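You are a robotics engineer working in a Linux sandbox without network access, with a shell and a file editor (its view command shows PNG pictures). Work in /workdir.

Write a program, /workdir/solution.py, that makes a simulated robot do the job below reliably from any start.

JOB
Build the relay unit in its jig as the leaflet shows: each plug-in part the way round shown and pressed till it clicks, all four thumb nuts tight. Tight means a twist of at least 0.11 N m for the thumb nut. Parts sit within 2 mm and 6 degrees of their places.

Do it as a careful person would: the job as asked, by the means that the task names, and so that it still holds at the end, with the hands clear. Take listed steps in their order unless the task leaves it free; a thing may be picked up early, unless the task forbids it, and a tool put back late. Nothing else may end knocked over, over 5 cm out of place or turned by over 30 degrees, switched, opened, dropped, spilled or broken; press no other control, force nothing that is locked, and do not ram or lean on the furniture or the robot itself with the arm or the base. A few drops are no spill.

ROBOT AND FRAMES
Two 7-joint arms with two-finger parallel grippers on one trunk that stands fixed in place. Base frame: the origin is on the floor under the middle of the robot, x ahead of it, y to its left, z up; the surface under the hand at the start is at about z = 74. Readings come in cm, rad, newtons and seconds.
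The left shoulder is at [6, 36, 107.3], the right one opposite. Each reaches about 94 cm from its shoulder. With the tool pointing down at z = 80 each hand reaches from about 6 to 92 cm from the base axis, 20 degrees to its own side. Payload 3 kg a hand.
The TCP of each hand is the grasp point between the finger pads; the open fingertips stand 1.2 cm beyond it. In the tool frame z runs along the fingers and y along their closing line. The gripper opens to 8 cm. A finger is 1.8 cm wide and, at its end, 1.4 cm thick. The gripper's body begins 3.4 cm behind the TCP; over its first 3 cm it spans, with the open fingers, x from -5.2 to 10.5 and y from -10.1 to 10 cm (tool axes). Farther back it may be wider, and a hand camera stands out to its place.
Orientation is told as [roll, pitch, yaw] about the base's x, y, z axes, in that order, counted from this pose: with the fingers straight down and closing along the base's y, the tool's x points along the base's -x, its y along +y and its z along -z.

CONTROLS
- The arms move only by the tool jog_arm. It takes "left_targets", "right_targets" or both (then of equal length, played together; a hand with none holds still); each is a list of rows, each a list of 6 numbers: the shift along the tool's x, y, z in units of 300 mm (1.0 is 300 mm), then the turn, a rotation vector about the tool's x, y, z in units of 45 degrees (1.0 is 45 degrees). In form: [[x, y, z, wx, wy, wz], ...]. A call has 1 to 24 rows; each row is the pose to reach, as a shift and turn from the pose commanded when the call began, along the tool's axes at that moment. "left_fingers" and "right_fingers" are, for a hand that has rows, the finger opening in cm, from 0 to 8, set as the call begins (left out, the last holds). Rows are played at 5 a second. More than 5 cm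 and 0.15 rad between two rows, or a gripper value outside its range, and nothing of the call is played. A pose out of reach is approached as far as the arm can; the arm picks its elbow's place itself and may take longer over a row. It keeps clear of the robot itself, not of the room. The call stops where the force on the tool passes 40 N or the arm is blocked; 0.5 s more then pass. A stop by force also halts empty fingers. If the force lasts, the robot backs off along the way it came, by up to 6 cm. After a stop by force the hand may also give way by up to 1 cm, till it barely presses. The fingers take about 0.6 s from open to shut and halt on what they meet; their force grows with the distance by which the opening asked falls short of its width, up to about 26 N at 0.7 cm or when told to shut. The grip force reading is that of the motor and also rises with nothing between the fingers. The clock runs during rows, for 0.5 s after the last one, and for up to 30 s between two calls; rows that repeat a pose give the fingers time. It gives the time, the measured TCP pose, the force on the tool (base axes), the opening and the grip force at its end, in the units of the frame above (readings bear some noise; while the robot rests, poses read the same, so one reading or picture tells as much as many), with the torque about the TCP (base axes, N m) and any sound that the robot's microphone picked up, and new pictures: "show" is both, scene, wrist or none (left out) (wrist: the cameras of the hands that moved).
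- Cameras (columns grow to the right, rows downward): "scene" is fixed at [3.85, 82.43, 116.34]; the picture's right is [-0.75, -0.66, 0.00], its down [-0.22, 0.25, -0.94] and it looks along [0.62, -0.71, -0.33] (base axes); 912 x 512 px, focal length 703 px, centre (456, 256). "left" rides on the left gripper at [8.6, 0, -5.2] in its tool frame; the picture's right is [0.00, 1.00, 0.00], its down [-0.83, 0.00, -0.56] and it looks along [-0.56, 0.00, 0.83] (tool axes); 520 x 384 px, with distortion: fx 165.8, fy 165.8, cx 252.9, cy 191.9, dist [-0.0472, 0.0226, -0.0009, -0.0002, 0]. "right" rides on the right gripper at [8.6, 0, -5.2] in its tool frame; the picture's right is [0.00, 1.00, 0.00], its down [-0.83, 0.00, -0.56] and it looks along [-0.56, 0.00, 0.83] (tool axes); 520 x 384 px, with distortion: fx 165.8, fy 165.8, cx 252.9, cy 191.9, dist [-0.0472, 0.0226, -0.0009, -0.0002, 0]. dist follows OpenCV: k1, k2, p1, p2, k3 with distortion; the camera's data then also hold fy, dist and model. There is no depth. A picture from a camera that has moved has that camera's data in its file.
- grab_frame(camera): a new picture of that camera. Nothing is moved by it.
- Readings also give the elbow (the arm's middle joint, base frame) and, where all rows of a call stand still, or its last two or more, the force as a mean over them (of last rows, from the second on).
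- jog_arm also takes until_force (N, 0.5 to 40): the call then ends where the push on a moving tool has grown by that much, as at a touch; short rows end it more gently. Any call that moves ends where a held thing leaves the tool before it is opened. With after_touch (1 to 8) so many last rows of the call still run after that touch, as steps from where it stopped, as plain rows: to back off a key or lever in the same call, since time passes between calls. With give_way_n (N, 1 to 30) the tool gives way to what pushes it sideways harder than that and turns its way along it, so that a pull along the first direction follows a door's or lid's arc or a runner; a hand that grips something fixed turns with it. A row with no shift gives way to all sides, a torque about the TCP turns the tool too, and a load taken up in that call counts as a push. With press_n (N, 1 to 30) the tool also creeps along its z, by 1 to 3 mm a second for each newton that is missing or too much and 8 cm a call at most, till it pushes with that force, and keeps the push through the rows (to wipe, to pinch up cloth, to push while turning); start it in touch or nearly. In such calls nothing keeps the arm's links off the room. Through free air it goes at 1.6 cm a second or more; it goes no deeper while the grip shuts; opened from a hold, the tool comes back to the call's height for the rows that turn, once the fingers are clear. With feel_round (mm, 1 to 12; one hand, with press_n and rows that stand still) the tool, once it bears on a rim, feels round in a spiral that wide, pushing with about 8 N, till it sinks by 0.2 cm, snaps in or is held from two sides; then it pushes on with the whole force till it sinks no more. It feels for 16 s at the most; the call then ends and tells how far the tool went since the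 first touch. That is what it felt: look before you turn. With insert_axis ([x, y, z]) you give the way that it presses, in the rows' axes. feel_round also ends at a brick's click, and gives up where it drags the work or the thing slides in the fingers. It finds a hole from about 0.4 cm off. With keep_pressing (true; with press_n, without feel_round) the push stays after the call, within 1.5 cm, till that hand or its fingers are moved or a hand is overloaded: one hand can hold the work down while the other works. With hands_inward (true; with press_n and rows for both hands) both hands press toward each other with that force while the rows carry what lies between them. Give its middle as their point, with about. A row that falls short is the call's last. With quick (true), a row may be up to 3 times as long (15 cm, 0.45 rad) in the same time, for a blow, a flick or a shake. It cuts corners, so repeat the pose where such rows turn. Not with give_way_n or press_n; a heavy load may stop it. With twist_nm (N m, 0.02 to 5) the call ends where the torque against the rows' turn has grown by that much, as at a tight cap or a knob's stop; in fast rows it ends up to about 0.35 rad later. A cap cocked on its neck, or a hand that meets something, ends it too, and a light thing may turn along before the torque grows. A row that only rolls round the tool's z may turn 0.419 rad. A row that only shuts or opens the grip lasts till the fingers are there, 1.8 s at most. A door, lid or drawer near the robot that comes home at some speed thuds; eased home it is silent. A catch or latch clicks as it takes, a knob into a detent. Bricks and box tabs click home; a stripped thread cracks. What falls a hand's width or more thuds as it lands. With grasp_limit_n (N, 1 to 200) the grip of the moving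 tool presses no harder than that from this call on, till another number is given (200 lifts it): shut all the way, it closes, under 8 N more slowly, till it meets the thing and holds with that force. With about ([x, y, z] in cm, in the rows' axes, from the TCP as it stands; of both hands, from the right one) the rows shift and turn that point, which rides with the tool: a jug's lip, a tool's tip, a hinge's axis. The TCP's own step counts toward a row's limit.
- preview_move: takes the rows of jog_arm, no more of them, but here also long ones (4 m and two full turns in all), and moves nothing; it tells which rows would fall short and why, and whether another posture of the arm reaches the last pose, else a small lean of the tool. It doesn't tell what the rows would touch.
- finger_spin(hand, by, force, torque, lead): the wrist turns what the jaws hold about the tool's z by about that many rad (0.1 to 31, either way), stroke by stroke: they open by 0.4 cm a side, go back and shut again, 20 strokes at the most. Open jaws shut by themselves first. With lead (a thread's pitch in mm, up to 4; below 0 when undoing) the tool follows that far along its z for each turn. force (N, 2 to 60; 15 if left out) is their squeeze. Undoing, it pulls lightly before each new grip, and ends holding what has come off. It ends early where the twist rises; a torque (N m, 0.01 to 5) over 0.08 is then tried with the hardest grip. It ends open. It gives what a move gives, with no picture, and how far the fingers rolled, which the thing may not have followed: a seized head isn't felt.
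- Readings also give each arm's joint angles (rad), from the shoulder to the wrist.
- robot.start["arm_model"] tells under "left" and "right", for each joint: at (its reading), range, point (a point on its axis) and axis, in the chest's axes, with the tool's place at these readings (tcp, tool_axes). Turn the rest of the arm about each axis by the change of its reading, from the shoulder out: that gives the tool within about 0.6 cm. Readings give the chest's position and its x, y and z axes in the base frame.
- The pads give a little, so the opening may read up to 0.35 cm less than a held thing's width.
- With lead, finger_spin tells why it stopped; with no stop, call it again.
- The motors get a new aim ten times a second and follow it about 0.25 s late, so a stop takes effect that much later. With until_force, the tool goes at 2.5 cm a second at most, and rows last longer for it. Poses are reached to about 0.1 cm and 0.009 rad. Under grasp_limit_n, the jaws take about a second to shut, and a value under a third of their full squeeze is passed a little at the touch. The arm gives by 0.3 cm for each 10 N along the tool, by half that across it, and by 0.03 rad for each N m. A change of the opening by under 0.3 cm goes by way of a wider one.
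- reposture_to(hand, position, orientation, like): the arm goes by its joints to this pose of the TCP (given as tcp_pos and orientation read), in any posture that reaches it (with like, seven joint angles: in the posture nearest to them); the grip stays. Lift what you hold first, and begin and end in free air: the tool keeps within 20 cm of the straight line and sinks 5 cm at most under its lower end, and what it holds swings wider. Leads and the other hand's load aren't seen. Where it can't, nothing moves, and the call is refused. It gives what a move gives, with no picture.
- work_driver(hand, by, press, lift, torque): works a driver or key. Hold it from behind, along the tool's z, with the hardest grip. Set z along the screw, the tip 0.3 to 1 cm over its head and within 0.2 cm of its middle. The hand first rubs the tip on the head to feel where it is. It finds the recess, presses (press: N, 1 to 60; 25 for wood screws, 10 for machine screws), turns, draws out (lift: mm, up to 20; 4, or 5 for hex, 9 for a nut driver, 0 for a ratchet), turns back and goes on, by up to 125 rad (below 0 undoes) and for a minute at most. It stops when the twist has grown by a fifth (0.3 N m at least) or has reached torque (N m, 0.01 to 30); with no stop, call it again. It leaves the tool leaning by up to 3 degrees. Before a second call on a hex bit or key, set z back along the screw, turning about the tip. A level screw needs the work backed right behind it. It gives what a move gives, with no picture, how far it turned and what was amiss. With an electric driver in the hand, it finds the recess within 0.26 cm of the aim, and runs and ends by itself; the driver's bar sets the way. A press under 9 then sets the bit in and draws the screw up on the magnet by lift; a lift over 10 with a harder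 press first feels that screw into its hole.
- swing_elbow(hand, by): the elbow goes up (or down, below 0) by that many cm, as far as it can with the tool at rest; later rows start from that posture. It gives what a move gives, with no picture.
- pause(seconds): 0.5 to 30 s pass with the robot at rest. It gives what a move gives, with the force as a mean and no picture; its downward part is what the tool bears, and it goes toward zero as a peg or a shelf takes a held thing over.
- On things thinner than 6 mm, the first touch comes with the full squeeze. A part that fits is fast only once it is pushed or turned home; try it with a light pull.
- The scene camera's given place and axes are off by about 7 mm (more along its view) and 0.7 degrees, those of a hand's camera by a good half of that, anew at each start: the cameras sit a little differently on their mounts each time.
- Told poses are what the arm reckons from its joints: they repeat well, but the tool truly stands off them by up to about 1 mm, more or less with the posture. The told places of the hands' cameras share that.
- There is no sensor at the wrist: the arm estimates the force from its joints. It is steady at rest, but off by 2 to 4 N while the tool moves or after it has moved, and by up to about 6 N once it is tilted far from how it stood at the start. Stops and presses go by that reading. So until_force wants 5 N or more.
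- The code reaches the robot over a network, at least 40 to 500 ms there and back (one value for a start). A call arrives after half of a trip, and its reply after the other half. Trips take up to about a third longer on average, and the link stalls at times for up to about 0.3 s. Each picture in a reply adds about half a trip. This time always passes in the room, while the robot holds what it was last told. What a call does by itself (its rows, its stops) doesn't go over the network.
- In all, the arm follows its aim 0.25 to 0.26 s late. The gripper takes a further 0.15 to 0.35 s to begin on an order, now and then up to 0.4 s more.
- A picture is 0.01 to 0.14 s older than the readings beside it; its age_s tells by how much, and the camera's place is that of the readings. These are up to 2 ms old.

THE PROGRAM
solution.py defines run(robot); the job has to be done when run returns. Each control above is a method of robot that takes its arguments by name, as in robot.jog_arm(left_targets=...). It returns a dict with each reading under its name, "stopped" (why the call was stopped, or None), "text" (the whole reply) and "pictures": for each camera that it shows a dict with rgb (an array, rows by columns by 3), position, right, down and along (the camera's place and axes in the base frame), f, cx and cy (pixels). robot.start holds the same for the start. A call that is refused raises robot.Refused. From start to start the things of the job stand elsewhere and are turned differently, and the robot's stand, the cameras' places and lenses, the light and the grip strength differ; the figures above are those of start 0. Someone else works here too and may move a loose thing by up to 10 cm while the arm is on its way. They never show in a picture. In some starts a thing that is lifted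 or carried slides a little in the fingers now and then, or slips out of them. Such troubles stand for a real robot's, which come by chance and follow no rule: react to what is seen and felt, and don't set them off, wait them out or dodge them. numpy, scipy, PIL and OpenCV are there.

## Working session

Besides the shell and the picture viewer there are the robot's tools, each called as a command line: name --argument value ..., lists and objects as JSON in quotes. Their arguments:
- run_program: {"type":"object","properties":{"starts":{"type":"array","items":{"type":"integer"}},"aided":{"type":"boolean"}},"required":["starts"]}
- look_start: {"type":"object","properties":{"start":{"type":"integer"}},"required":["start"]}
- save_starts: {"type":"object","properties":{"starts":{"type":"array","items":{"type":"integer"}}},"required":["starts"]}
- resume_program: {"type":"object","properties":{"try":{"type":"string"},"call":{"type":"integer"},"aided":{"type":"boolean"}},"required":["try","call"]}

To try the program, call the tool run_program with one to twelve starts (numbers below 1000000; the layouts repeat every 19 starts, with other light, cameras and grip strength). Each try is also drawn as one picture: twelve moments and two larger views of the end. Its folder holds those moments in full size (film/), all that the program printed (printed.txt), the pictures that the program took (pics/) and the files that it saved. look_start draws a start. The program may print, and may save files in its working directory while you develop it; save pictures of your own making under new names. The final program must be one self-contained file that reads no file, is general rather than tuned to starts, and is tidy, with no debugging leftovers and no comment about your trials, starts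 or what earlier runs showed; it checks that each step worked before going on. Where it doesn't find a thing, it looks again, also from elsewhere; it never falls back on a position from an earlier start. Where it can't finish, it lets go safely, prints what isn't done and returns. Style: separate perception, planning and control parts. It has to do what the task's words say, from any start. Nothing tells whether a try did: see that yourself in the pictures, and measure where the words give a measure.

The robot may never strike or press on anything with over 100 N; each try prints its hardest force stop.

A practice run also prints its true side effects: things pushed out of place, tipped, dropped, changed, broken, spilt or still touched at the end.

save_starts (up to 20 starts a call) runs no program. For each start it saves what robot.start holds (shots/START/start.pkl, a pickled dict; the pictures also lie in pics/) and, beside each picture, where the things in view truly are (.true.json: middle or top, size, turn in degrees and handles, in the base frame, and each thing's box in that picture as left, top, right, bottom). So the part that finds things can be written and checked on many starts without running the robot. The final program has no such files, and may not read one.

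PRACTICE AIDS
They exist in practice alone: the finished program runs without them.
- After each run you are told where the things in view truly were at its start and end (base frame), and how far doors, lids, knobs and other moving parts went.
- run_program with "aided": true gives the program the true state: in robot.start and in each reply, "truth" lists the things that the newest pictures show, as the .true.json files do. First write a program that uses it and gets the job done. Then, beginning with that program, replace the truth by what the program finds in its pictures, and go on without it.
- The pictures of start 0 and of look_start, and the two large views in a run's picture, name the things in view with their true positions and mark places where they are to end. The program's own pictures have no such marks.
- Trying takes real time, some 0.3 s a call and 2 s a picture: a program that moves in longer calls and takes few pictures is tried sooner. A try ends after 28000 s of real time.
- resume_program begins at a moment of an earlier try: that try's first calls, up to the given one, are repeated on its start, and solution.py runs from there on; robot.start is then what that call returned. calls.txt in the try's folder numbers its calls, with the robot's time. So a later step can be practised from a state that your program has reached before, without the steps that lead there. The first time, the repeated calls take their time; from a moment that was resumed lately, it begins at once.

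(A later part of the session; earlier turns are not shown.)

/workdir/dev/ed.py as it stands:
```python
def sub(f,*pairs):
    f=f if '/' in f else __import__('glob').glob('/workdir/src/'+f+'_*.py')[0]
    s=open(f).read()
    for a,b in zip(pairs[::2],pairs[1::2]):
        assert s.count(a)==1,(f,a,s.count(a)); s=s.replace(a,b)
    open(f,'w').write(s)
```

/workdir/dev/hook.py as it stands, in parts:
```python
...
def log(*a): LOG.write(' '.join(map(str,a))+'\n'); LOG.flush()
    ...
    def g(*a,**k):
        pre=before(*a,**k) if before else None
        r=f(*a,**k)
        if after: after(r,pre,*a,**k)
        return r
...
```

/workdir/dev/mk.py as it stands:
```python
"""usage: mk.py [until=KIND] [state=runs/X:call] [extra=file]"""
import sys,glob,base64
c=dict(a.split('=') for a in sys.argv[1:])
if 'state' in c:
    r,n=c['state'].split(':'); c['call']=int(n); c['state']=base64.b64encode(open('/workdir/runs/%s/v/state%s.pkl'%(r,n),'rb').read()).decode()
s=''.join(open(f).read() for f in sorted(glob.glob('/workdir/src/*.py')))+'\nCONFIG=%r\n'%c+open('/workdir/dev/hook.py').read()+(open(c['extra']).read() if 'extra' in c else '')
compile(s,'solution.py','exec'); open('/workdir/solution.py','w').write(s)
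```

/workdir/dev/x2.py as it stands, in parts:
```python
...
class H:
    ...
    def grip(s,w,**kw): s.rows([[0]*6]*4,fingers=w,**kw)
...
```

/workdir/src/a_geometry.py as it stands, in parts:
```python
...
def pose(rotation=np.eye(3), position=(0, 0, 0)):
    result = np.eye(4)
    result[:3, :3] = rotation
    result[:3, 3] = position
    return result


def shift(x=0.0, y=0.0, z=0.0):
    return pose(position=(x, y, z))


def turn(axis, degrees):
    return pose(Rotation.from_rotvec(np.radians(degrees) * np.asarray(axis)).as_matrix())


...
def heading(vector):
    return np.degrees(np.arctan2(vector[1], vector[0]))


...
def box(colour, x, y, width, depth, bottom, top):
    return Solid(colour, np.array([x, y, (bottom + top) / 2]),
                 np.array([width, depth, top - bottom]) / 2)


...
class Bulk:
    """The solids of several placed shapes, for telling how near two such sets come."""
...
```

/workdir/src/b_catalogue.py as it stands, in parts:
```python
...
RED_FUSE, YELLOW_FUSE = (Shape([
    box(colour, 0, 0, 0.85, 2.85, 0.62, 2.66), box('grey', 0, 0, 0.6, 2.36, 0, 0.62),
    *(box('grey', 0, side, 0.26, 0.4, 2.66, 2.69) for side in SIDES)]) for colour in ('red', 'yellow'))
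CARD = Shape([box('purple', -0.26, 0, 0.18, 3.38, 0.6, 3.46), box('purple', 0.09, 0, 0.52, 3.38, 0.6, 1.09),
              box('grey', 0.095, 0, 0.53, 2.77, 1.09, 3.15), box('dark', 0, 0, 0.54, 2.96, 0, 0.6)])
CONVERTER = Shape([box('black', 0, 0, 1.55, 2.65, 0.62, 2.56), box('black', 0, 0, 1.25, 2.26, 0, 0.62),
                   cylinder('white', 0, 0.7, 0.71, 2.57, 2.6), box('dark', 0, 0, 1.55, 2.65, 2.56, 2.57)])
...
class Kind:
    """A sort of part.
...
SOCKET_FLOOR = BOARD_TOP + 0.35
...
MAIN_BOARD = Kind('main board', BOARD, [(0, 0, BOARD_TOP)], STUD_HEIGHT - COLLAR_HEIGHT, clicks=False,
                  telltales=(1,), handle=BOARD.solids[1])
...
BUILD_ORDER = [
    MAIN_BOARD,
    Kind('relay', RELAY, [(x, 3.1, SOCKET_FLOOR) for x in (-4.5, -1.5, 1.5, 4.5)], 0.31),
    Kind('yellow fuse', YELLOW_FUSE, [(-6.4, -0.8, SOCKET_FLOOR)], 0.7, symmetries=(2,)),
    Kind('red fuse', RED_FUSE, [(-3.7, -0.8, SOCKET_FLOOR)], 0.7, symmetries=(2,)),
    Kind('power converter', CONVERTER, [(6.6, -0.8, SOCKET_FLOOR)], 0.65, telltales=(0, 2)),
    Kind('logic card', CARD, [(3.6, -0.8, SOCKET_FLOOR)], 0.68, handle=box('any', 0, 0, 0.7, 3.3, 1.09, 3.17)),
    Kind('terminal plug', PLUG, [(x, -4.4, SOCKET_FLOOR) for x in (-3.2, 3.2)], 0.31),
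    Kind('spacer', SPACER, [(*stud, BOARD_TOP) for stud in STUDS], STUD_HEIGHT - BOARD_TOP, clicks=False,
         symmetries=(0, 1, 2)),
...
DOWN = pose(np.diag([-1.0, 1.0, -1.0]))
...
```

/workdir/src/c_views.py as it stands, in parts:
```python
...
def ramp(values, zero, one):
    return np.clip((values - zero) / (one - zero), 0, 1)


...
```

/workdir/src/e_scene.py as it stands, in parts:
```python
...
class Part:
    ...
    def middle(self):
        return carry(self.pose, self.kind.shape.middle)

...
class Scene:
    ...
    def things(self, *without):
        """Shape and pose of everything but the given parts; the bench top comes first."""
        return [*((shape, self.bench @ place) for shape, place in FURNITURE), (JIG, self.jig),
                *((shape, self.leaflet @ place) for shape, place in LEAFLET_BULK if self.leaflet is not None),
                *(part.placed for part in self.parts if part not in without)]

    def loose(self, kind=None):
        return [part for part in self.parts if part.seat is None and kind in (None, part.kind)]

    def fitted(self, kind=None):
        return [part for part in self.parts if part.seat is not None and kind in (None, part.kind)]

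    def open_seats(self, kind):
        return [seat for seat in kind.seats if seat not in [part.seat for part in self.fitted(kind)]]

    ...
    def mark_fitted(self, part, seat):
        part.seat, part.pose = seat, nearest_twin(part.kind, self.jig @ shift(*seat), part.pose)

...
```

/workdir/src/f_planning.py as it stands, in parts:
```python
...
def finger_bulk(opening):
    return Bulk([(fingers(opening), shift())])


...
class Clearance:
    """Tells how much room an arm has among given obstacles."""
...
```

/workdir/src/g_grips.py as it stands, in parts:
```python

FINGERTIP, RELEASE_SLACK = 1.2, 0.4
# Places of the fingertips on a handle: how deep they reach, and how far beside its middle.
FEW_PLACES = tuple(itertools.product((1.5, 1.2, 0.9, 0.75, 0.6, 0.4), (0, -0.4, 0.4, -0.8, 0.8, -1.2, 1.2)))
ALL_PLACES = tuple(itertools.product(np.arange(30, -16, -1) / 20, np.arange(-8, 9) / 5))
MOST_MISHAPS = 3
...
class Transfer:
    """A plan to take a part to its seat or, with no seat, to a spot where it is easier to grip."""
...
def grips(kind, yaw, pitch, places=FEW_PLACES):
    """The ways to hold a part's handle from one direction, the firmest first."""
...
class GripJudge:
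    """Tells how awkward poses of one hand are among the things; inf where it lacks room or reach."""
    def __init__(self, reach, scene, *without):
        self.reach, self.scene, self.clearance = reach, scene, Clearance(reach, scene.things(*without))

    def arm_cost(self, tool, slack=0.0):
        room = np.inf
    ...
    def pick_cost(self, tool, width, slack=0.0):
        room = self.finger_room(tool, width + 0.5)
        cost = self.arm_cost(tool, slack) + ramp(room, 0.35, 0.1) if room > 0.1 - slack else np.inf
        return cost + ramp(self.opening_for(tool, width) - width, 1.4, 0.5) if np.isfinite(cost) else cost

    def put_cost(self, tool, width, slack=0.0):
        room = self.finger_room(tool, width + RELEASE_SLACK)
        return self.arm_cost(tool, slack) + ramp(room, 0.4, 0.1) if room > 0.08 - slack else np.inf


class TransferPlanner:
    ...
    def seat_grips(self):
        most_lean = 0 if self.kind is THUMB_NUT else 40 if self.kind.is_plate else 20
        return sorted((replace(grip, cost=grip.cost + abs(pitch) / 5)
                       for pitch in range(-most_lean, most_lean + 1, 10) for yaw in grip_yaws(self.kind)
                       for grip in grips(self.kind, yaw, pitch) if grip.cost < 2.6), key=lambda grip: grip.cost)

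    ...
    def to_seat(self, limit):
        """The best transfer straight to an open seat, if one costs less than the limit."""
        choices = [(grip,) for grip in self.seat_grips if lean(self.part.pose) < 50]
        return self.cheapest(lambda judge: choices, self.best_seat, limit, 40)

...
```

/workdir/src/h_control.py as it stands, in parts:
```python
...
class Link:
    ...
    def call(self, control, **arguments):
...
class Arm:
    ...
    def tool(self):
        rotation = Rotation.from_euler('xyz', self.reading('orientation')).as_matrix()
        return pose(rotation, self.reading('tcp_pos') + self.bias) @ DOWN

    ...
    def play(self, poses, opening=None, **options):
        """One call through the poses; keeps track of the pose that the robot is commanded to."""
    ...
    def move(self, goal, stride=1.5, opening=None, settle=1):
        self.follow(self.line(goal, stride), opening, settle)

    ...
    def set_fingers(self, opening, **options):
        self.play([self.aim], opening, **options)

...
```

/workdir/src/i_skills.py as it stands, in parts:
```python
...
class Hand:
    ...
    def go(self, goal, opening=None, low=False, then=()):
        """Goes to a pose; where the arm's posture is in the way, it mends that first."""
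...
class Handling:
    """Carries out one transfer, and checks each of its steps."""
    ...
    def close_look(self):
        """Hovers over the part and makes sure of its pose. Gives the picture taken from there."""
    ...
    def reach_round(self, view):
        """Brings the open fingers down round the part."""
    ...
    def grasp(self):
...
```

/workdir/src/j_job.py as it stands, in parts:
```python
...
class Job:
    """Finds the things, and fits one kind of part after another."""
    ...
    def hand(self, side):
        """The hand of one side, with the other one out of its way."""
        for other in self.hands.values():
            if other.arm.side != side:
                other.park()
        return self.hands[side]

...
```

```bash
cd /workdir && cat > dev/x_over.py <<'E'

def fit_all(job,kind):
    if kind is not MAIN_BOARD: return
    sc=job.scene; hand=job.hands['left']; arm=hand.arm; arm.aim=arm.tool; K={k.name:k for k in BUILD_ORDER}; k=K['terminal plug']
    for p in sc.loose(K['logic card']): sc.mark_fitted(p,p.kind.seats[0])
    sensor,plug=sorted(sc.loose(k),key=lambda p:p.middle[0])
    log('X',[p.middle.round(0) for p in sc.loose()])
    J=GripJudge(arm.reach,sc,plug); g=min((grips(k,y,0)[0] for y in (0,180)),key=lambda g:J.pick_cost(plug.pose@g.tool,g.width))
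    h=Handling(hand,Transfer('left',plug,g,None,0)); h.reach_round(h.close_look()); z=arm.tool[2,3]; h.grasp()
    u=sensor.pose[:3,0]*np.sign(-sensor.pose[1,0]); u[2]=0
    T=shift(*(sensor.middle-u*(1.575+1.4+.73+.4))[:2],z+.03)@turn(Z,heading(u)+90)@DOWN
    hand.go(shift(z=4)@T); arm.move(T); arm.link.call('grab_frame',camera='scene')
    def where():
        P=[np.array(q['centre']) for q in STATE['truth'] if 'terminal' in q['name']]; return max(p@u for p in P)
    def direct(s): return lambda w:arm.set_fingers(w+s)
    def two(a,s): return lambda w:(arm.set_fingers(w+a),arm.set_fingers(w+s))
    def moving(s): return lambda w:arm.play([shift(z=.06)@arm.aim]*3,w+s)
    def rows(s): return lambda w:arm.play([arm.aim]*3,w+s)
    M={'d.2':direct(.2),'d.45':direct(.45),'d.6':direct(.6),'two-.3+.4':two(-.3,.4),'two-.05+.4':two(-.05,.4),'mov.45':moving(.45)}
    R={n:[] for n in M}; t0=T[:3,3]@u
    for i in range(12):
        for n,f in M.items():
            if n=='d.2' and i>2: continue
            s=where()-(1.575+1.4+.73)+.12-t0
            if s>36: break
            arm.move(shift(*(u*s))@T,.5); a=where(); w=arm.opening; f(w); got=arm.opening; arm.set_fingers(0); b=where()
            R[n].append('%.2f/%.2f'%(2*(b-a),got-w))
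    for n in R: log('X',n,*R[n])
Job.fit_all=fit_all
E
python3 dev/mk.py state=020_start39:250 extra=dev/x_over.py cap=1500
```

```text
(no output)
```

resume_program --try "020_start39" --call 273 --aided true

```text
start 39: the program ran to its end; ended at 860 s after 150 calls; force stops 0; side effects: none; picture: runs/023_start39/film.png
truly, at the start (base frame, cm): main board middle [73.8, 15.0, 76.5], turned -90.0 degrees; long spacer middle [74.0, 0.8, 76.0], turned -76.0 degrees; long spacer middle [56.1, 2.4, 76.0], turned 71.0 degrees; long spacer middle [33.7, -25.4, 76.0], turned -97.0 degrees; long spacer middle [70.9, -19.2, 76.0], turned -19.0 degrees; guard cover middle [68.0, -41.4, 76.0], turned 90.0 degrees; plug-in relay middle [40.3, -8.8, 75.5], turned 138.0 degrees; plug-in relay middle [49.2, -5.2, 75.5], turned -10.0 degrees; plug-in relay middle [36.4, 22.4, 75.5], turned 52.0 degrees; plug-in relay middle [72.5, -8.6, 75.5], turned -124.0 degrees; red fuse middle [32.6, 17.3, 75.3], turned 150.0 degrees; yellow fuse middle [70.3, 26.9, 75.3], turned -80.0 degrees; logic card middle [55.8, 12.6, 76.2], turned -90.0 degrees; power converter middle [89.5, 6.8, 75.3], turned -38.0 degrees; terminal plug middle [40.6, 18.3, 75.2], turned 82.0 degrees; terminal plug middle [63.2, 30.6, 75.2], turned -13.0 degrees
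truly, at the end (base frame, cm): main board middle [60.4, -11.1, 77.5], turned -90.0 degrees; long spacer middle [74.0, 0.8, 76.0], turned -76.0 degrees; long spacer middle [56.1, 2.4, 76.0], turned 71.0 degrees; long spacer middle [33.7, -25.4, 76.0], turned -97.0 degrees; long spacer middle [70.9, -19.2, 76.0], turned -19.0 degrees; guard cover middle [68.0, -41.4, 76.0], turned 90.0 degrees; plug-in relay middle [63.5, -12.6, 78.0], turned -90.0 degrees; plug-in relay middle [63.5, -6.6, 78.0], turned -90.0 degrees; plug-in relay middle [63.5, -9.6, 78.0], turned -90.0 degrees; plug-in relay middle [63.5, -15.6, 78.0], turned -90.0 degrees; red fuse middle [59.6, -7.4, 77.8], turned 90.0 degrees; yellow fuse middle [59.6, -4.7, 77.8], turned -90.0 degrees; logic card middle [59.6, -14.7, 78.2], turned -90.0 degrees; power converter middle [59.6, -17.6, 77.9], turned -90.0 degrees; terminal plug middle [35.7, -17.6, 75.2], turned 83.0 degrees; terminal plug middle [36.3, -13.0, 75.2], turned -8.0 degrees
The relay unit is built.
```

```bash
cd /workdir; grep "^X" runs/023*/log.txt | cut -c1-330; tail -3 runs/023*/log.txt | cut -c1-200
```

```text
X [array([ 68., -41.,  76.]), array([41., 18., 75.]), array([63., 31., 75.]), array([74.,  1., 76.]), array([ 71., -19.,  76.]), array([56.,  2., 76.]), array([ 34., -25.,  76.]), array([ 30., -34.,  75.]), array([ 37., -30.,  75.]), array([ 68., -26.,  75.]), array([ 46., -20.,  75.])]
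X d.2 1.41/0.18 1.61/0.21 1.81/0.21
X d.45 1.61/0.39 1.22/0.39 1.61/0.39 1.61/0.48 0.62/0.42 1.61/0.42 1.41/0.39
X d.6 1.81/0.60 1.19/0.60 3.22/0.60 1.41/0.60 2.43/0.60 1.61/0.60 1.61/0.60
X two-.3+.4 1.61/0.42 0.79/0.42 0.85/0.42 1.61/0.42 1.02/0.42 1.41/0.42 3.20/0.42
X two-.05+.4 0.42/0.36 1.41/0.36 1.81/0.36 1.61/0.36 1.61/0.36 0.82/0.36 2.21/0.36
X mov.45 1.41/0.39 1.61/0.39 1.41/0.39 1.41/0.39 0.79/0.39 1.41/0.39 1.61/0.39
   #398 t854 jog_ar l 1  [38.08, 57.95, 102.17] F [0.5, -0.7, 0.4] Mz 0.17 w 1.83 0.1   
   #400 t860 jog_ar r 21  [16.46, -98.45, 121.57] F [2.1, 2.2, 0.2] Mz -0.07 w 1.95 0.1   
END real 184
```

```bash
cd /workdir && python3 - <<'E'
s=open('dev/x_over.py').read()
a=s.index("    M={"); 
s=s[:a]+'''    M={'d.2':direct(.2),'d.45':direct(.45),'two-.05+.4':two(-.05,.4)}
    R={}; t0=T[:3,3]@u
    for i in range(4):
      for gap in (.4,.6,.8):
        for n,f in M.items():
            s=where()-(1.575+1.4+.73)+.2-t0
            if s>36: break
            arm.move(shift(*(u*s))@T,.2); p=arm.tool[:3,3]@u; arm.move(shift(*(u*(s-gap)))@T,.2,settle=2); p-=arm.tool[:3,3]@u; a=where(); w=arm.opening; f(w); got=arm.opening; arm.set_fingers(0); b=where()
            R.setdefault((n,gap),[]).append('%.2f:%.1f'%(p,b-a))
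    for n in sorted(R): log('X',n,*R[n])
Job.fit_all=fit_all
'''
open('dev/x_over.py','w').write(s)
E
python3 dev/mk.py state=020_start39:250 extra=dev/x_over.py cap=1500
```

```text
(no output)
```

resume_program --try "020_start39" --call 273 --aided true

```text
start 39: the program ran to its end; ended at 940 s after 177 calls; force stops 0; side effects: none; picture: runs/024_start39/film.png
truly, at the start (base frame, cm): main board middle [73.8, 15.0, 76.5], turned -90.0 degrees; long spacer middle [74.0, 0.8, 76.0], turned -76.0 degrees; long spacer middle [56.1, 2.4, 76.0], turned 71.0 degrees; long spacer middle [33.7, -25.4, 76.0], turned -97.0 degrees; long spacer middle [70.9, -19.2, 76.0], turned -19.0 degrees; guard cover middle [68.0, -41.4, 76.0], turned 90.0 degrees; plug-in relay middle [40.3, -8.8, 75.5], turned 138.0 degrees; plug-in relay middle [49.2, -5.2, 75.5], turned -10.0 degrees; plug-in relay middle [36.4, 22.4, 75.5], turned 52.0 degrees; plug-in relay middle [72.5, -8.6, 75.5], turned -124.0 degrees; red fuse middle [32.6, 17.3, 75.3], turned 150.0 degrees; yellow fuse middle [70.3, 26.9, 75.3], turned -80.0 degrees; logic card middle [55.8, 12.6, 76.2], turned -90.0 degrees; power converter middle [89.5, 6.8, 75.3], turned -38.0 degrees; terminal plug middle [40.6, 18.3, 75.2], turned 82.0 degrees; terminal plug middle [63.2, 30.6, 75.2], turned -13.0 degrees
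truly, at the end (base frame, cm): main board middle [60.4, -11.1, 77.5], turned -90.0 degrees; long spacer middle [74.0, 0.8, 76.0], turned -76.0 degrees; long spacer middle [56.1, 2.4, 76.0], turned 71.0 degrees; long spacer middle [33.7, -25.4, 76.0], turned -97.0 degrees; long spacer middle [70.9, -19.2, 76.0], turned -19.0 degrees; guard cover middle [68.0, -41.4, 76.0], turned 90.0 degrees; plug-in relay middle [63.5, -12.6, 78.0], turned -90.0 degrees; plug-in relay middle [63.5, -6.6, 78.0], turned -90.0 degrees; plug-in relay middle [63.5, -9.6, 78.0], turned -90.0 degrees; plug-in relay middle [63.5, -15.6, 78.0], turned -90.0 degrees; red fuse middle [59.6, -7.4, 77.8], turned 90.0 degrees; yellow fuse middle [59.6, -4.7, 77.8], turned -90.0 degrees; logic card middle [59.6, -14.7, 78.2], turned -90.0 degrees; power converter middle [59.6, -17.6, 77.9], turned -90.0 degrees; terminal plug middle [38.5, 2.2, 75.2], turned 82.0 degrees; terminal plug middle [38.8, 6.8, 75.2], turned -8.0 degrees
The relay unit is built.
```

```bash
cd /workdir; grep "^X" runs/024*/log.txt | tail -n +2 | cut -c1-330
```

```text
X ('d.2', 0.4) 0.40:0.9 0.37:0.7 0.38:0.5 0.41:0.5
X ('d.2', 0.6) 0.45:0.2 0.51:0.3 0.57:0.2 0.65:0.2
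X ('d.2', 0.8) 0.74:0.0 0.73:0.0 0.80:0.0 0.67:0.0
X ('d.45', 0.4) 0.39:0.5 0.43:0.0 0.39:0.0 0.37:0.0
X ('d.45', 0.6) 0.57:0.5 0.57:0.3 0.58:0.0 0.64:0.1
X ('d.45', 0.8) 0.75:0.0 0.82:0.0 0.74:0.0 0.80:0.0
X ('two-.05+.4', 0.4) 0.31:0.0 0.25:0.3 0.30:0.4 0.38:0.5
X ('two-.05+.4', 0.6) 0.64:0.1 0.56:0.0 0.63:0.1 0.56:0.2
X ('two-.05+.4', 0.8) 0.75:0.0 0.73:0.0 0.74:0.0 0.80:0.0
```

```bash
cd /workdir; ls pics | head; ls runs | head -8; ls runs/001*/ runs/002*/ | head -30; ls /tmp/*.png | head -30; grep -h "PLAN" runs/0{17,18,19,20}_*/log.txt 2>/dev/null| grep -v STAGE | grep -o -E "(relay|fuse|converter|card|plug).* w [0-9.]+" | awk '{print $1,$NF}' | sort | uniq -c
```

```text
002_start1
003_start1
004_start1
005_start1
006_start1
007_start1
008_start1
009_start1
runs/002_start1/:
pics
/tmp/a.png
/tmp/b.png
/tmp/c.png
     28 card 0.70
     29 converter 1.55
      3 converter 2.65
     57 fuse 0.85
      6 fuse 2.85
      2 plug 1.45
     47 plug 3.15
     73 relay 1.25
     35 relay 2.86ls: cannot access 'runs/001*/': No such file or directory
```

```bash
cd /workdir && find . -iname "*leaf*" | head; ls runs/002_start1/pics runs/003_start1/pics | head -40; ls pics
```

```text
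runs/002_start1/pics:
000_left.json
000_left.png
000_right.json
000_right.png
000_scene.json
000_scene.png

runs/003_start1/pics:
000_left.json
000_left.png
000_right.json
000_right.png
000_scene.json
000_scene.png
003_right.json
003_right.png
006_right.json
006_right.png
008_right.json
008_right.png
010_right.json
010_right.png
013_right.json
013_right.png
015_right.json
015_right.png
017_right.json
017_right.png
020_right.json
020_right.png
022_right.json
022_right.png
024_right.json
024_right.png
```

```bash
cd /workdir && python3 - <<'E'
import cv2,glob,numpy as np
F=sorted(glob.glob('runs/003_start1/pics/0*_right.png'))[1:13]
T=[]
for f in F:
    i=cv2.resize(cv2.imread(f),(260,192),interpolation=cv2.INTER_AREA); cv2.putText(i,f[-13:-10],(3,15),0,.5,(0,255,255),1); T.append(i)
while len(T)%4: T.append(T[0]*0)
cv2.imwrite('/tmp/a.png',np.vstack([np.hstack(T[k:k+4]) for k in range(0,len(T),4)]))
E
```

```text
(no output)
```

View /tmp/a.png

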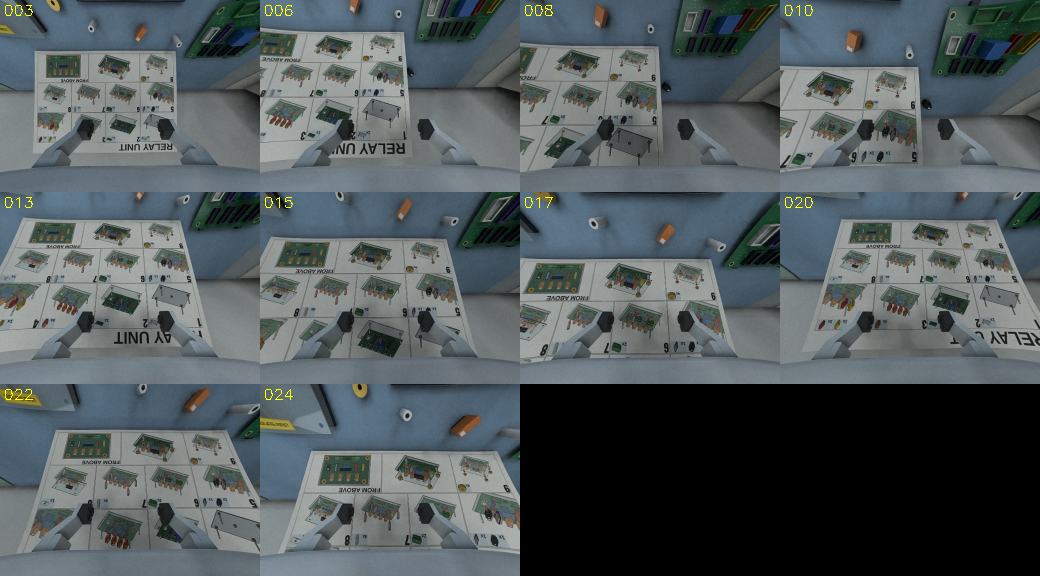

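```bash
cd /workdir && python3 - <<'E'
import cv2,numpy as np
a=cv2.imread('runs/003_start1/pics/020_right.png')[165:285,55:215][::-1,::-1]; b=cv2.imread('runs/003_start1/pics/010_right.png')[205:325,140:300][::-1,::-1]
cv2.imwrite('/tmp/a.png',cv2.resize(np.hstack([a,b]),None,fx=3,fy=3,interpolation=cv2.INTER_CUBIC))
E
```

```text
(no output)
```

View /tmp/a.png

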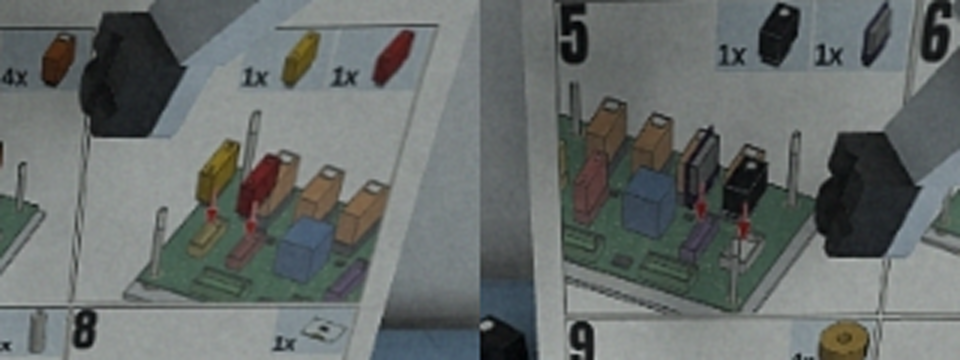

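```bash
cd /workdir && cat src/f_planning.py; cat dev/t_plan.py dev/lib.py dev/ed.py
```

```text
# =============================================================================================
# Planning
# =============================================================================================

UPPER_ARM, FOREARM, FOREARM_BEND = 32.66, 39.28, np.radians(12.1)
WRIST_OFFSET, TOOL_LENGTH = 8.8, 20.7
HAND_BULK = Bulk(HAND_BODY)


@functools.lru_cache
def finger_bulk(opening):
    return Bulk([(fingers(opening), shift())])


@dataclass
class Posture:
    """An arm with its elbow up. Twist, bend and roll are the angles of its last three joints from
    their middles, in degrees, and sideways is the sine of the tool's lean out of the arm's plane."""
    elbow: np.ndarray
    wrist: np.ndarray
    stretch: float
    twist: float
    bend: float
    roll: float
    lean: float
    sideways: float

    def is_feasible(self, in_passing=False):
        nearest = 26 + 20 * ramp(self.sideways, 0.35, 0.75) - 6 * in_passing
        return (nearest < self.stretch < 71.4 + 0.2 * in_passing and abs(self.roll) < 152 + 6 * in_passing
                and self.twist < 110 + 15 * in_passing and -12 - 10 * in_passing < self.bend < 165)

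    @property
    def is_easy(self):
        """Whether the wrist keeps well away from the robot, from its stops, and from flipping over."""
        is_tame = self.lean < 22 or self.stretch > 60 or self.bend > 20 and self.sideways < 0.55
        return is_tame and abs(self.roll) < 145 and self.stretch < 70 and self.is_feasible()

    @property
    def strain(self):
        return float(ramp(self.stretch, 66, 71.4) + ramp(self.bend, 20, -12)
                     + ramp(abs(self.roll), 100, 160) + 5 * self.sideways ** 2 * ramp(self.stretch, 66, 40))


class Reach:
    """What one arm can reach."""

    def __init__(self, side, readings):
        model = readings['arm_model'][side]
        self.side, self.sign = side, 1 if side == 'left' else -1
        self.shoulder = np.array(readings['chest position']) + model['point'][0]
        self.middle_yaw = self.sign * np.degrees(np.mean(model['range'][6]))

    def posture(self, tool):
        axis = tool[:3, 2]
        flange = tool[:3, 3] - TOOL_LENGTH * axis
        outwards = unit((flange - self.shoulder) * [1, 1, 0])
        forearm = unit(outwards - Z)
        for _ in range(8):
            ahead = forearm + 0.35 * ramp(forearm @ axis, 0.7, 0.95) * unit(outwards + Z)
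            back = -unit(ahead - (ahead @ axis) * axis)
            span = flange + WRIST_OFFSET * back - self.shoulder
            stretch, outwards = length(span), unit(span * [1, 1, 0])
            cosine = (FOREARM ** 2 + stretch ** 2 - UPPER_ARM ** 2) / (2 * FOREARM * stretch)
            slope = np.arcsin(span[2] / stretch) - np.arccos(np.clip(cosine, -1, 1))
            forearm = outwards * np.cos(slope - FOREARM_BEND) + Z * np.sin(slope - FOREARM_BEND)
        wrist = self.shoulder + span
        yaw = np.degrees(np.arctan2(back @ tool[:3, 1], back @ tool[:3, 0]))
        twist = np.degrees(np.arccos(np.clip(np.cross(axis, back) @ np.cross(Z, outwards), -1, 1)))
        return Posture(wrist - FOREARM * (outwards * np.cos(slope) + Z * np.sin(slope)), wrist, stretch, twist,
                       np.degrees(np.arctan2(-forearm @ back, forearm @ axis)),
                       wrapped(yaw - self.middle_yaw), lean(tool @ DOWN), abs(np.cross(outwards, axis)[2]))

    def coordinates(self, tool):
        """Position, tilt and yaw of the tool, the yaw counted the way that the wrist can go."""
        swing = np.cross(-Z, tool[:3, 2])
        tilt = unit(swing) * np.arctan2(length(swing), -tool[2, 2])
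        yaw = heading(Rotation.from_rotvec(-tilt).apply(-tool[:3, 0]))
        posture = self.posture(tool)
        expected = heading(posture.wrist - self.shoulder) + self.middle_yaw + posture.roll
        return np.r_[tool[:3, 3], tilt[:2], np.radians(expected + wrapped(yaw - expected))]


def from_coordinates(values):
    return from_step(np.r_[values[:5], 0]) @ turn(Z, np.degrees(values[5])) @ DOWN


def along_path(corners, stride, angle):
    """Coordinates at even steps along straight legs; the first corner is left out."""
    steps = []
    for start, end in zip(corners, corners[1:]):
        count = int(np.ceil(max(length((end - start)[:3]) / stride, length((end - start)[3:]) / angle)))
        steps += [start + (end - start) * (k + 1) / count for k in range(count)]
    return steps


class Clearance:
    """Tells how much room an arm has among given obstacles."""

    def __init__(self, reach, obstacles):
        self.reach, self.bulk = reach, Bulk(obstacles)

    def of_fingers(self, tool, opening, enough=2.0):
        return finger_bulk(round(opening, 1)).gap(tool, self.bulk, enough)

    def of_arm(self, tool, enough=3.0, in_passing=False):
        """The least gap of the hand's body and the forearm; negative where out of reach."""
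        posture = self.reach.posture(tool)
        if not posture.is_feasible(in_passing):
            return -1.0
        links = np.linspace(posture.wrist, posture.elbow, 8)
        return HAND_BULK.gap(tool, self.bulk, min(enough, self.bulk.distances(links).min() - 8))

    def of_all(self, tool, opening, load=None, in_passing=False):
        gap = min(self.of_arm(tool, 2.0, in_passing), self.of_fingers(tool, opening))
        return gap if load is None else min(gap, load.gap(tool, self.bulk, 2.0))

    def routes(self, start, goal, opening, load=None, floor=0.0):
        """The corners of free ways between two tool poses that pass over a level, the plainest first."""
        ends = [self.reach.coordinates(tool) for tool in (start, goal)]
        tight = [min(self.of_all(tool, opening, load, True) - 0.15, 0.5) for tool in (start, goal)]
        points = np.vstack([bulk.points for bulk in (HAND_BULK, finger_bulk(round(opening, 1)), load) if bulk])
        lowest = max(max(tool[2, 3], floor - (points @ tool[2, :3]).min()) for tool in (start, goal))

        @functools.lru_cache(None)
        def is_free(one, other, margin):
            """Near an end that is tight itself, less than the margin will do."""
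            for values in along_path([np.array(one), np.array(other)], 1.5, 0.15):
                needed = min(margin, *(gap + 0.25 * length((values - end)[:2]) + 2 * length((values - end)[3:])
                                       for gap, end in zip(tight, ends)))
                if self.of_all(from_coordinates(values), opening, load, True) < needed:
                    return False
            return True

        def way_out(end, height, inwards, aside):
            """From a far end the hand may first draw aside, and then towards its shoulder as it rises."""
            towards = (self.reach.shoulder - end[:3])[:2]
            low = min(height, end[2] + 4) if inwards or aside else height
            beside = end[:2] + np.array([-0.4 * abs(aside), aside]) * (end[0] == max(ends[0][0], ends[1][0]))
            return [end, np.r_[end[:2], low, end[3:]], np.r_[beside, low, end[3:]],
                    np.r_[beside + inwards * ramp(length(towards), 40, 62) * unit(towards), height, end[3:]]]

        ways = sorted(itertools.product((0, 2, 4, 7, 11, 17), (0, 6, 14, 24), (0, 7, -7), (False, True)),
                      key=lambda way: np.abs(way) @ (1, 0.6, 2, 5))
        for margin, (rise, inwards, aside, upright) in itertools.product((1.3, 0.7), ways):
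            out, back = (way_out(end, lowest + rise, inwards, aside) for end in ends)
            corners = [*out, (out[-1] + back[-1]) / 2 * [1, 1, 1, not upright, not upright, 1], *back[::-1]]
            legs = [(tuple(one), tuple(other)) for one, other in zip(corners, corners[1:])]
            if all(is_free(*leg, margin) for leg in sorted(legs, key=lambda leg: length(np.subtract(*leg)))):
                yield corners

    def viewpoints(self, target, distance, yaw, pitch, opening=8.0):
        """Free tool poses that aim the hand's camera at a point, nearest to the wish first."""
        choices = itertools.product(range(-180, 180, 20), (0, -15, 15, -30, 30, -45), (0, 3, 7, 12))
        for swing, tip, farther in sorted(choices, key=lambda c: abs(c[0]) / 12 + abs(c[1]) / 8 + c[2]):
            tool = turn(Z, yaw + swing) @ turn(Y, pitch + tip) @ DOWN
            tool[:3, 3] = target - carry(tool @ HAND_CAMERA, (distance + farther) * Z)
            if abs(pitch + tip) <= 35 and self.of_all(tool, opening) >= 1.5:
                yield tool
import sys; sys.path.insert(0,'/workdir/dev')
from lib import *
def load(k):
    f='/tmp/scene%d.pkl'%k
    if not os.path.exists(f):
        vs,b,known,truth=world(k); sc=Scene(b@shift(z=1.2)); sc.leaflet=world.leaflet; sc.discover(vs)
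        pickle.dump((sc.jig,sc.leaflet,[(p.kind.name,p.pose) for p in sc.parts]),open(f,'wb'))
    j,l,P=pickle.load(open(f,'rb')); sc=Scene(j); sc.leaflet=l; sc.parts=[Part(KINDS[n],p) for n,p in P]
    st=pickle.load(open('/workdir/shots/%d/start.pkl'%k,'rb')); return sc,[Reach(s,st) for s in ('left','right')]
if __name__=='__main__':
  for k in map(int,sys.argv[1:]):
    sc,R=load(k); out=[]; t00=time.time()
    for kind in BUILD_ORDER:
        n=0
        while sc.open_seats(kind) and n<8:
            n+=1; t0=time.time(); t=plan_transfer(sc,R,sc.loose(kind)) if sc.loose(kind) else None
            if t is None: out.append('NONE:%s%s %.0fs'%(kind.name,[(p.middle.round(1),round(lean(p.pose))) for p in sc.loose(kind)],time.time()-t0)); break
            a,c=(180-lean(q@t.grip.tool) for q in (t.part.pose,t.goal))
            if t.cost>6 or not t.seat or c>5 or time.time()-t0>6: out.append('%s%s:%s c%.1f(%.1f) %d/%d %.0fs'%('' if t.seat else '*',t.part.kind.name.split()[-1],t.side[0],t.cost,t.grip.cost,round(a),round(c),time.time()-t0))
            t.part.pose=t.goal if t.seat or lean(t.goal)>40 else shift(*t.goal[:2,3],74)@turn(Z,heading(t.goal[:,0])); t.part.seat=t.seat
    print(k,len(sc.parts),'%.0fs'%(time.time()-t00),' | '.join(out),flush=True)
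import sys,glob,pickle,json,time,os
os.environ.setdefault('OPENBLAS_NUM_THREADS','1')
sys.path.insert(0,'/workdir/dev')
from mont import mont
for _f in sorted(glob.glob('/workdir/src/*.py')): exec(compile(open(_f).read(),_f,'exec'))
np.set_printoptions(precision=3,suppress=True,linewidth=170)
def overlay(view,items,zoom=4,pad=12,others=(),size=None):
    px=np.vstack([view.project(carry(p,s.corners)) for s,p in items])
    lo=np.clip(px.min(0)-pad,0,view.size-8).astype(int); hi=np.maximum(np.clip(px.max(0)+pad,0,view.size).astype(int),lo+8)
    if size: zoom=size/max(hi-lo)
    im=cv2.resize(view.raw[lo[1]:hi[1],lo[0]:hi[0]],None,fx=zoom,fy=zoom,interpolation=cv2.INTER_CUBIC)
    for s,p in items:
        e=visible_edges(view,s,p,others)
        if e is None: continue
        for q in e[1]:
            c=((q-lo+.5)*zoom-.5); cv2.circle(im,(int(c[0]*8),int(c[1]*8)),5,(255,0,255),-1,cv2.LINE_AA,3)
    return im[::-1,::-1].copy()
def shape_fit(groups,make,par,free,mounts,iters=(4,3,2,1.5,1.5),fit_mount=False,vsd=(.05,.1),verbose=True,psd=[2,2,2,.3,.3,.3]):
    """groups: list of [views,pose]; joint fit of poses, per-view error, shape parameters, mounts"""
    par=dict(par); cams=sorted(mounts); V=[(g,v) for g in range(len(groups)) for v in groups[g][0]]
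    dv=np.zeros((len(V),6)); n=6*len(groups)+6*len(cams)+6*len(V)+len(free); o1=6*len(groups); o2=o1+6*len(cams); o3=o2+6*len(V)
    for reach in iters:
        sh=make(par); alt=[make(dict(par,**{k:par[k]+1e-2})) for k in free]; J=[];O=[];W=[]
        for i,(g,v) in enumerate(V):
            key=getattr(v,'key',v.side)
            v.pose=v.told@mounts[key]@from_step(dv[i]); P=groups[g][1]
            m=match_edges(v,sh,P,reach)
            if m is None: continue
            j=np.zeros((len(m.points),n)); j[:,6*g:6*g+6]=leverage(m,P); c=cams.index(key)
            j[:,o1+6*c:o1+6*c+6]=j[:,o2+6*i:o2+6*i+6]=-leverage(m,v.pose)
            loc=carry(inverse(P),m.points); u=(loc-sh.centres[m.solids])/sh.halves[m.solids]
            for k,a in enumerate(alt): j[:,o3+k]=(((a.centres[m.solids]+u*a.halves[m.solids]-loc)/1e-2)*(m.slopes@P[:3,:3])).sum(1)
            J.append(j);O.append(m.offsets);W.append(m.weights)
        J=np.vstack(J);O=np.concatenate(O);W=np.concatenate(W)
        sd=np.r_[list(psd)*len(groups),([.4]*3+[.01]*3 if fit_mount else [1e-6]*6)*len(cams),([vsd[0]]*3+[np.radians(vsd[1])]*3)*len(V),[.3]*len(free)]
        pull=np.zeros(n); pull[o2:o3]=-dv.ravel()
        st,inf=robust_solve(J,O,W,np.diag(sd**-2.),pull,.5*reach)
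        for g in range(len(groups)): groups[g][1]=groups[g][1]@from_step(st[6*g:6*g+6])
        for c,k in enumerate(cams): mounts[k]=mounts[k]@from_step(st[o1+6*c:o1+6*c+6])
        dv+=st[o2:o3].reshape(-1,6)
        for k,f in enumerate(free): par[f]+=st[o3+k]
    e=np.sqrt(np.diag(np.linalg.inv(inf)))
    if verbose: print('res %.3f'%(1.48*np.median(abs(O-J@st)[W>.2])),' '.join('%s=%.3f(%.0f)'%(f,par[f],1000*e[o3+k]) for k,f in enumerate(free)))
    return par,dv
def survey(k):
    return pickle.load(open(sorted(glob.glob('/workdir/runs/01[0-2]_start%d/shots.pkl'%k))[-1],'rb'))
LAYOUTS=sorted(int(p.split('start')[1].split('/')[0]) for p in glob.glob('/workdir/runs/01[0-2]_start*/shots.pkl'))
def survey_views(k,cal=True):
    d=survey(k); out=[]; jigs={}; furn=[(s,d['bench']@p) for s,p in FURNITURE[1:]]+[(JIG,d['bench']@shift(z=1.2))]
    C=pickle.load(open('/tmp/cal.pkl','rb')) if cal else None
    for side in ('left','right'):
        ss=[s for s in d['shots'] if s['cam']==side]
        off=np.mean([s['position']-(s['T']@HAND_CAMERA)[:3,3] for s in ss],0)
        for s in ss:
            v=View(s,side,s['w'],off,C[k,side][0] if cal else np.eye(4)); v.name=s['name']; v.gains=mat_gains(v,d['bench'],furn); out.append(v)
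        if cal: jigs[side]=C[k,side][1]
    truth={}
    for s in d['shots']:
        for t in s['truth']: truth[t['name'],round(t['centre'][0]),round(t['centre'][1])]=t
    return out,(jigs if cal else d['bench']),list(truth.values())
NAMES={'relay':'plug-in relay','spacer':'long spacer'}
def world(k):
    vs,jigs,truth=survey_views(k); jig=jigs['left']; jig=shift(*jig[:2,3],75.2)@turn(Z,heading(jig[:,0])); b=jig@shift(z=-1.2)
    for v in vs: v.pose=v.told=jig@inverse(jigs[v.side])@v.pose
    L=find_leaflet([vs[i] for i in (0,6,13)],b,[]); world.leaflet=L
    return vs,b,[(s,b@p) for s,p in FURNITURE]+[(JIG,jig)]+[(s,L@p) for s,p in LEAFLET_BULK],truth
def crop(v,c,r,size=200):
    q=v.project(c); n=r*v.focal[0]/((c-v.eye)@v.pose[:3,2]); g=np.stack(np.meshgrid(*[np.linspace(n,-n,size)]*2),-1)+q
    return np.clip(cv2.remap(v.raw,np.float32(g),None,cv2.INTER_CUBIC)*v.gains,0,255).astype(np.uint8)
KINDS={k.name:k for k in BUILD_ORDER}
def rview(run,i):
    d,s,truth=pickle.load(open('/workdir/runs/%s/v/%03d.pkl'%(run,i),'rb')); v=View.__new__(View); v.__dict__.update(d); v.truth=truth; sc=None
    if s: sc=Scene(s[0]); sc.leaflet=s[1]; sc.parts=[Part(KINDS[n],p,q) for n,p,q in s[2]]
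    v.scene=sc; return v
def sub(f,*pairs):
    f=f if '/' in f else __import__('glob').glob('/workdir/src/'+f+'_*.py')[0]
    s=open(f).read()
    for a,b in zip(pairs[::2],pairs[1::2]):
        assert s.count(a)==1,(f,a,s.count(a)); s=s.replace(a,b)
    open(f,'w').write(s)
```

```bash
cd /workdir && cp -r src backup/src_2300 && python3 - <<'E'
import sys; sys.path.insert(0,'dev')
from ed import sub
sub('b',"""    Kind('yellow fuse', YELLOW_FUSE, [(-6.4, -0.8, SOCKET_FLOOR)], 0.7, symmetries=(2,)),
    Kind('red fuse', RED_FUSE, [(-3.7, -0.8, SOCKET_FLOOR)], 0.7, symmetries=(2,)),
    Kind('power converter', CONVERTER, [(6.6, -0.8, SOCKET_FLOOR)], 0.65, telltales=(0, 2)),
    Kind('logic card', CARD, [(3.6, -0.8, SOCKET_FLOOR)], 0.68, handle=box('any', 0, 0, 0.7, 3.3, 1.09, 3.17)),
""","""    Kind('red fuse', RED_FUSE, [(-3.7, -0.8, SOCKET_FLOOR)], 0.7, symmetries=(2,)),
    Kind('yellow fuse', YELLOW_FUSE, [(-6.4, -0.8, SOCKET_FLOOR)], 0.7, symmetries=(2,)),
    Kind('logic card', CARD, [(3.6, -0.8, SOCKET_FLOOR)], 0.68, handle=box('any', 0, 0, 0.7, 3.3, 1.09, 3.17)),
    Kind('power converter', CONVERTER, [(6.6, -0.8, SOCKET_FLOOR)], 0.65, telltales=(0, 2)),
""")
sub('e',"""    def open_seats(self, kind):
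""","""    def latched(self):
        return [part for part in self.fitted() if part.kind.clicks]

    def open_seats(self, kind):
""")
sub('g',"""FINGERTIP, RELEASE_SLACK = 1.2, 0.4
""","""FINGERTIP, RELEASE_SLACK = 1.2, 0.4
# Fingers that let go spring this much wider for a moment, and can knock a part out of its catch.
RELEASE_SWING, KNOCK_COST = 1.5, 10
""",
"""        self.reach, self.scene, self.clearance = reach, scene, Clearance(reach, scene.things(*without))
""","""        self.reach, self.scene, self.clearance = reach, scene, Clearance(reach, scene.things(*without))
        self.latched = [Bulk([part.placed]) for part in scene.latched()]
""",
"""        return self.arm_cost(tool, slack) + ramp(room, 0.4, 0.1) if room > 0.08 - slack else np.inf
""","""        if room <= 0.08 - slack:
            return np.inf
        knocks = sum(finger_bulk(round(width + RELEASE_SWING, 1)).gap(tool, bulk, 0.1) < 0.05 for bulk in self.latched)
        return self.arm_cost(tool, slack) + ramp(room, 0.4, 0.1) + KNOCK_COST * knocks
""",
"if grip.cost < 2.6), key","if grip.cost < 3.4), key",
"self.best_seat, limit, 40)","self.best_seat, limit, len(choices))")
sub('dev/t_plan.py',"if t.cost>6 or","if t.cost>7 or")
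E
grep -n "class Bulk" -A62 src/a_geometry.py | sed -n 1,70p; (python3 dev/t_plan.py 0 1 2 3 4 5 6 > /tmp/p1 & python3 dev/t_plan.py 8 9 11 12 13 14 15 17 > /tmp/p2; wait); cat /tmp/p1 /tmp/p2
```

```text
216:class Bulk:
217-    """The solids of several placed shapes, for telling how near two such sets come."""
218-
219-    def __init__(self, placed, keep=lambda solid: True):
220-        solids = [(solid, place) for shape, place in placed for solid in shape.solids
221-                  if solid.half.min() > 0.03 and keep(solid)]
222-        self.axes = np.float32([place[:3, :3] for _, place in solids])
223-        self.centres = np.float32([carry(place, solid.centre) for solid, place in solids])
224-        self.halves = np.float32([solid.half for solid, _ in solids])
225-        self.is_round = np.array([solid.is_round for solid, _ in solids])
226-        self.points = np.float32(np.vstack([carry(place, solid.skeleton) for solid, place in solids]))
227-        self.low, self.high = self.points.min(0), self.points.max(0)
228-
229-    def distances(self, points, which=slice(None)):
230-        """Signed distances from the points to the solids, one row for each solid."""
231-        offsets = abs((np.float32(points) - self.centres[which, None]) @ self.axes[which])
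232-        beyond, is_round = offsets - self.halves[which, None], self.is_round[which]
233-        beyond[is_round, :, 0] += length(offsets[is_round, :, :2]) - offsets[is_round, :, 0]
234-        beyond[is_round, :, 1] = -1e3
235-        x, y, z = np.moveaxis(beyond, 2, 0)
236-        outside = np.sqrt(np.maximum(x, 0) ** 2 + np.maximum(y, 0) ** 2 + np.maximum(z, 0) ** 2)
237-        return outside + np.minimum(np.maximum(np.maximum(x, y), z), 0)
238-
239-    def gap(self, place, other, enough=3.0):
240-        """The gap to another bulk when this one is put at place; no more than enough."""
241-        back, result = inverse(place), enough
242-        theirs = carry(back, other.points)
243-        theirs = theirs[((theirs > self.low - enough) & (theirs < self.high + enough)).all(1)]
244-        if len(theirs):
245-            result = min(result, self.distances(theirs).min())
246-        reach = abs(back[:3, :3] @ other.axes) @ other.halves[:, :, None]
247-        near = (abs(carry(back, other.centres) - (self.low + self.high) / 2)
248-                < reach[:, :, 0] + (self.high - self.low) / 2 + max(result, 0)).all(1)
249-        if near.any() and result > 0:
250-            result = min(result, other.distances(carry(place, self.points), near).min())
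251-        return float(result)
0 20 65s relay:l c4.1(3.2) 10/10 2s | *relay:r c3.8(2.9) 24/24 6s | *relay:l c5.2(2.9) 0/0 5s | *relay:l c7.5(3.9) 33/57 4s | relay:l c4.8(3.2) 0/0 7s | fuse:l c11.5(0.9) 0/0 6s | spacer:l c4.3(2.9) 10/10 1s
1 20 55s relay:r c22.8(1.5) 0/0 4s | *converter:l c11.2(7.5) 56/56 7s | converter:r c7.4(5.7) 20/20 12s | spacer:l c4.4(2.9) 10/10 3s
2 20 33s relay:l c22.4(0.9) 4/0 2s
3 20 43s *relay:l c8.6(5.8) 48/48 6s | *fuse:l c1.8(1.8) 0/0 3s | converter:l c13.0(2.1) 0/0 4s | *nut:l c4.2(2.3) 6/6 2s
4 20 51s relay:l c28.0(5.2) 20/20 2s | fuse:r c7.9(4.9) 10/10 1s | *plug:l c3.6(1.5) 0/0 5s | *plug:l c7.7(3.4) 33/57 1s | nut:r c1.9(1.5) 0/0 6s | *nut:r c3.9(2.3) 6/6 9s | *nut:l c4.1(2.6) 12/12 3s
5 20 64s relay:l c21.7(0.9) 0/0 17s | *nut:r c3.6(1.4) 0/0 6s | *nut:l c7.1(3.8) 45/29 2s
6 20 37s *relay:l c4.0(1.4) 0/0 4s | *relay:r c8.3(3.8) 51/39 1s | nut:l c2.0(1.5) 0/0 6s
8 20 57s *board:l c5.2(3.9) 30/30 2s | relay:l c9.7(5.1) 10/10 2s | *relay:l c3.8(1.7) 0/11 6s | *relay:r c7.3(3.3) 30/60 2s | fuse:l c7.5(4.9) 10/10 2s | converter:l c11.8(1.1) 0/0 10s | *nut:r c6.7(5.5) 11/18 3s
9 20 48s *relay:l c4.1(2.9) 24/24 2s | *relay:l c4.9(2.3) 0/0 4s | *relay:r c7.8(3.3) 30/60 1s | *fuse:l c12.2(8.7) 30/60 1s | *plug:l c3.4(2.1) 18/18 6s
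11 20 61s relay:l c22.8(1.1) 0/0 12s | *fuse:r c3.1(1.8) 0/0 3s | *spacer:r c6.3(4.3) 8/8 8s | *spacer:r c6.4(2.8) 48/42 2s | nut:r c1.9(1.5) 0/0 6s
12 20 37s board:l c5.8(4.9) 16/20 0s | *plug:l c3.8(1.8) 0/0 5s | *plug:r c8.8(4.6) 54/36 1s | *nut:r c3.9(2.3) 12/12 4s
13 20 49s *board:l c3.6(2.7) 17/18 2s | *relay:l c6.3(3.3) 18/18 2s | *fuse:l c4.8(1.8) 0/0 6s | *fuse:l c12.7(8.7) 30/60 1s | converter:l c7.1(5.7) 20/20 5s | spacer:r c4.0(2.9) 10/10 1s | *nut:r c1.7(1.5) 0/0 3s
14 20 39s relay:l c4.7(3.2) 0/0 7s
15 20 46s relay:l c4.3(3.2) 0/0 8s | *relay:l c5.4(2.9) 0/0 6s | *relay:l c8.5(3.8) 51/39 1s | *nut:r c7.2(5.1) 13/0 2s
17 20 40s converter:l c11.8(1.1) 0/0 6s
```

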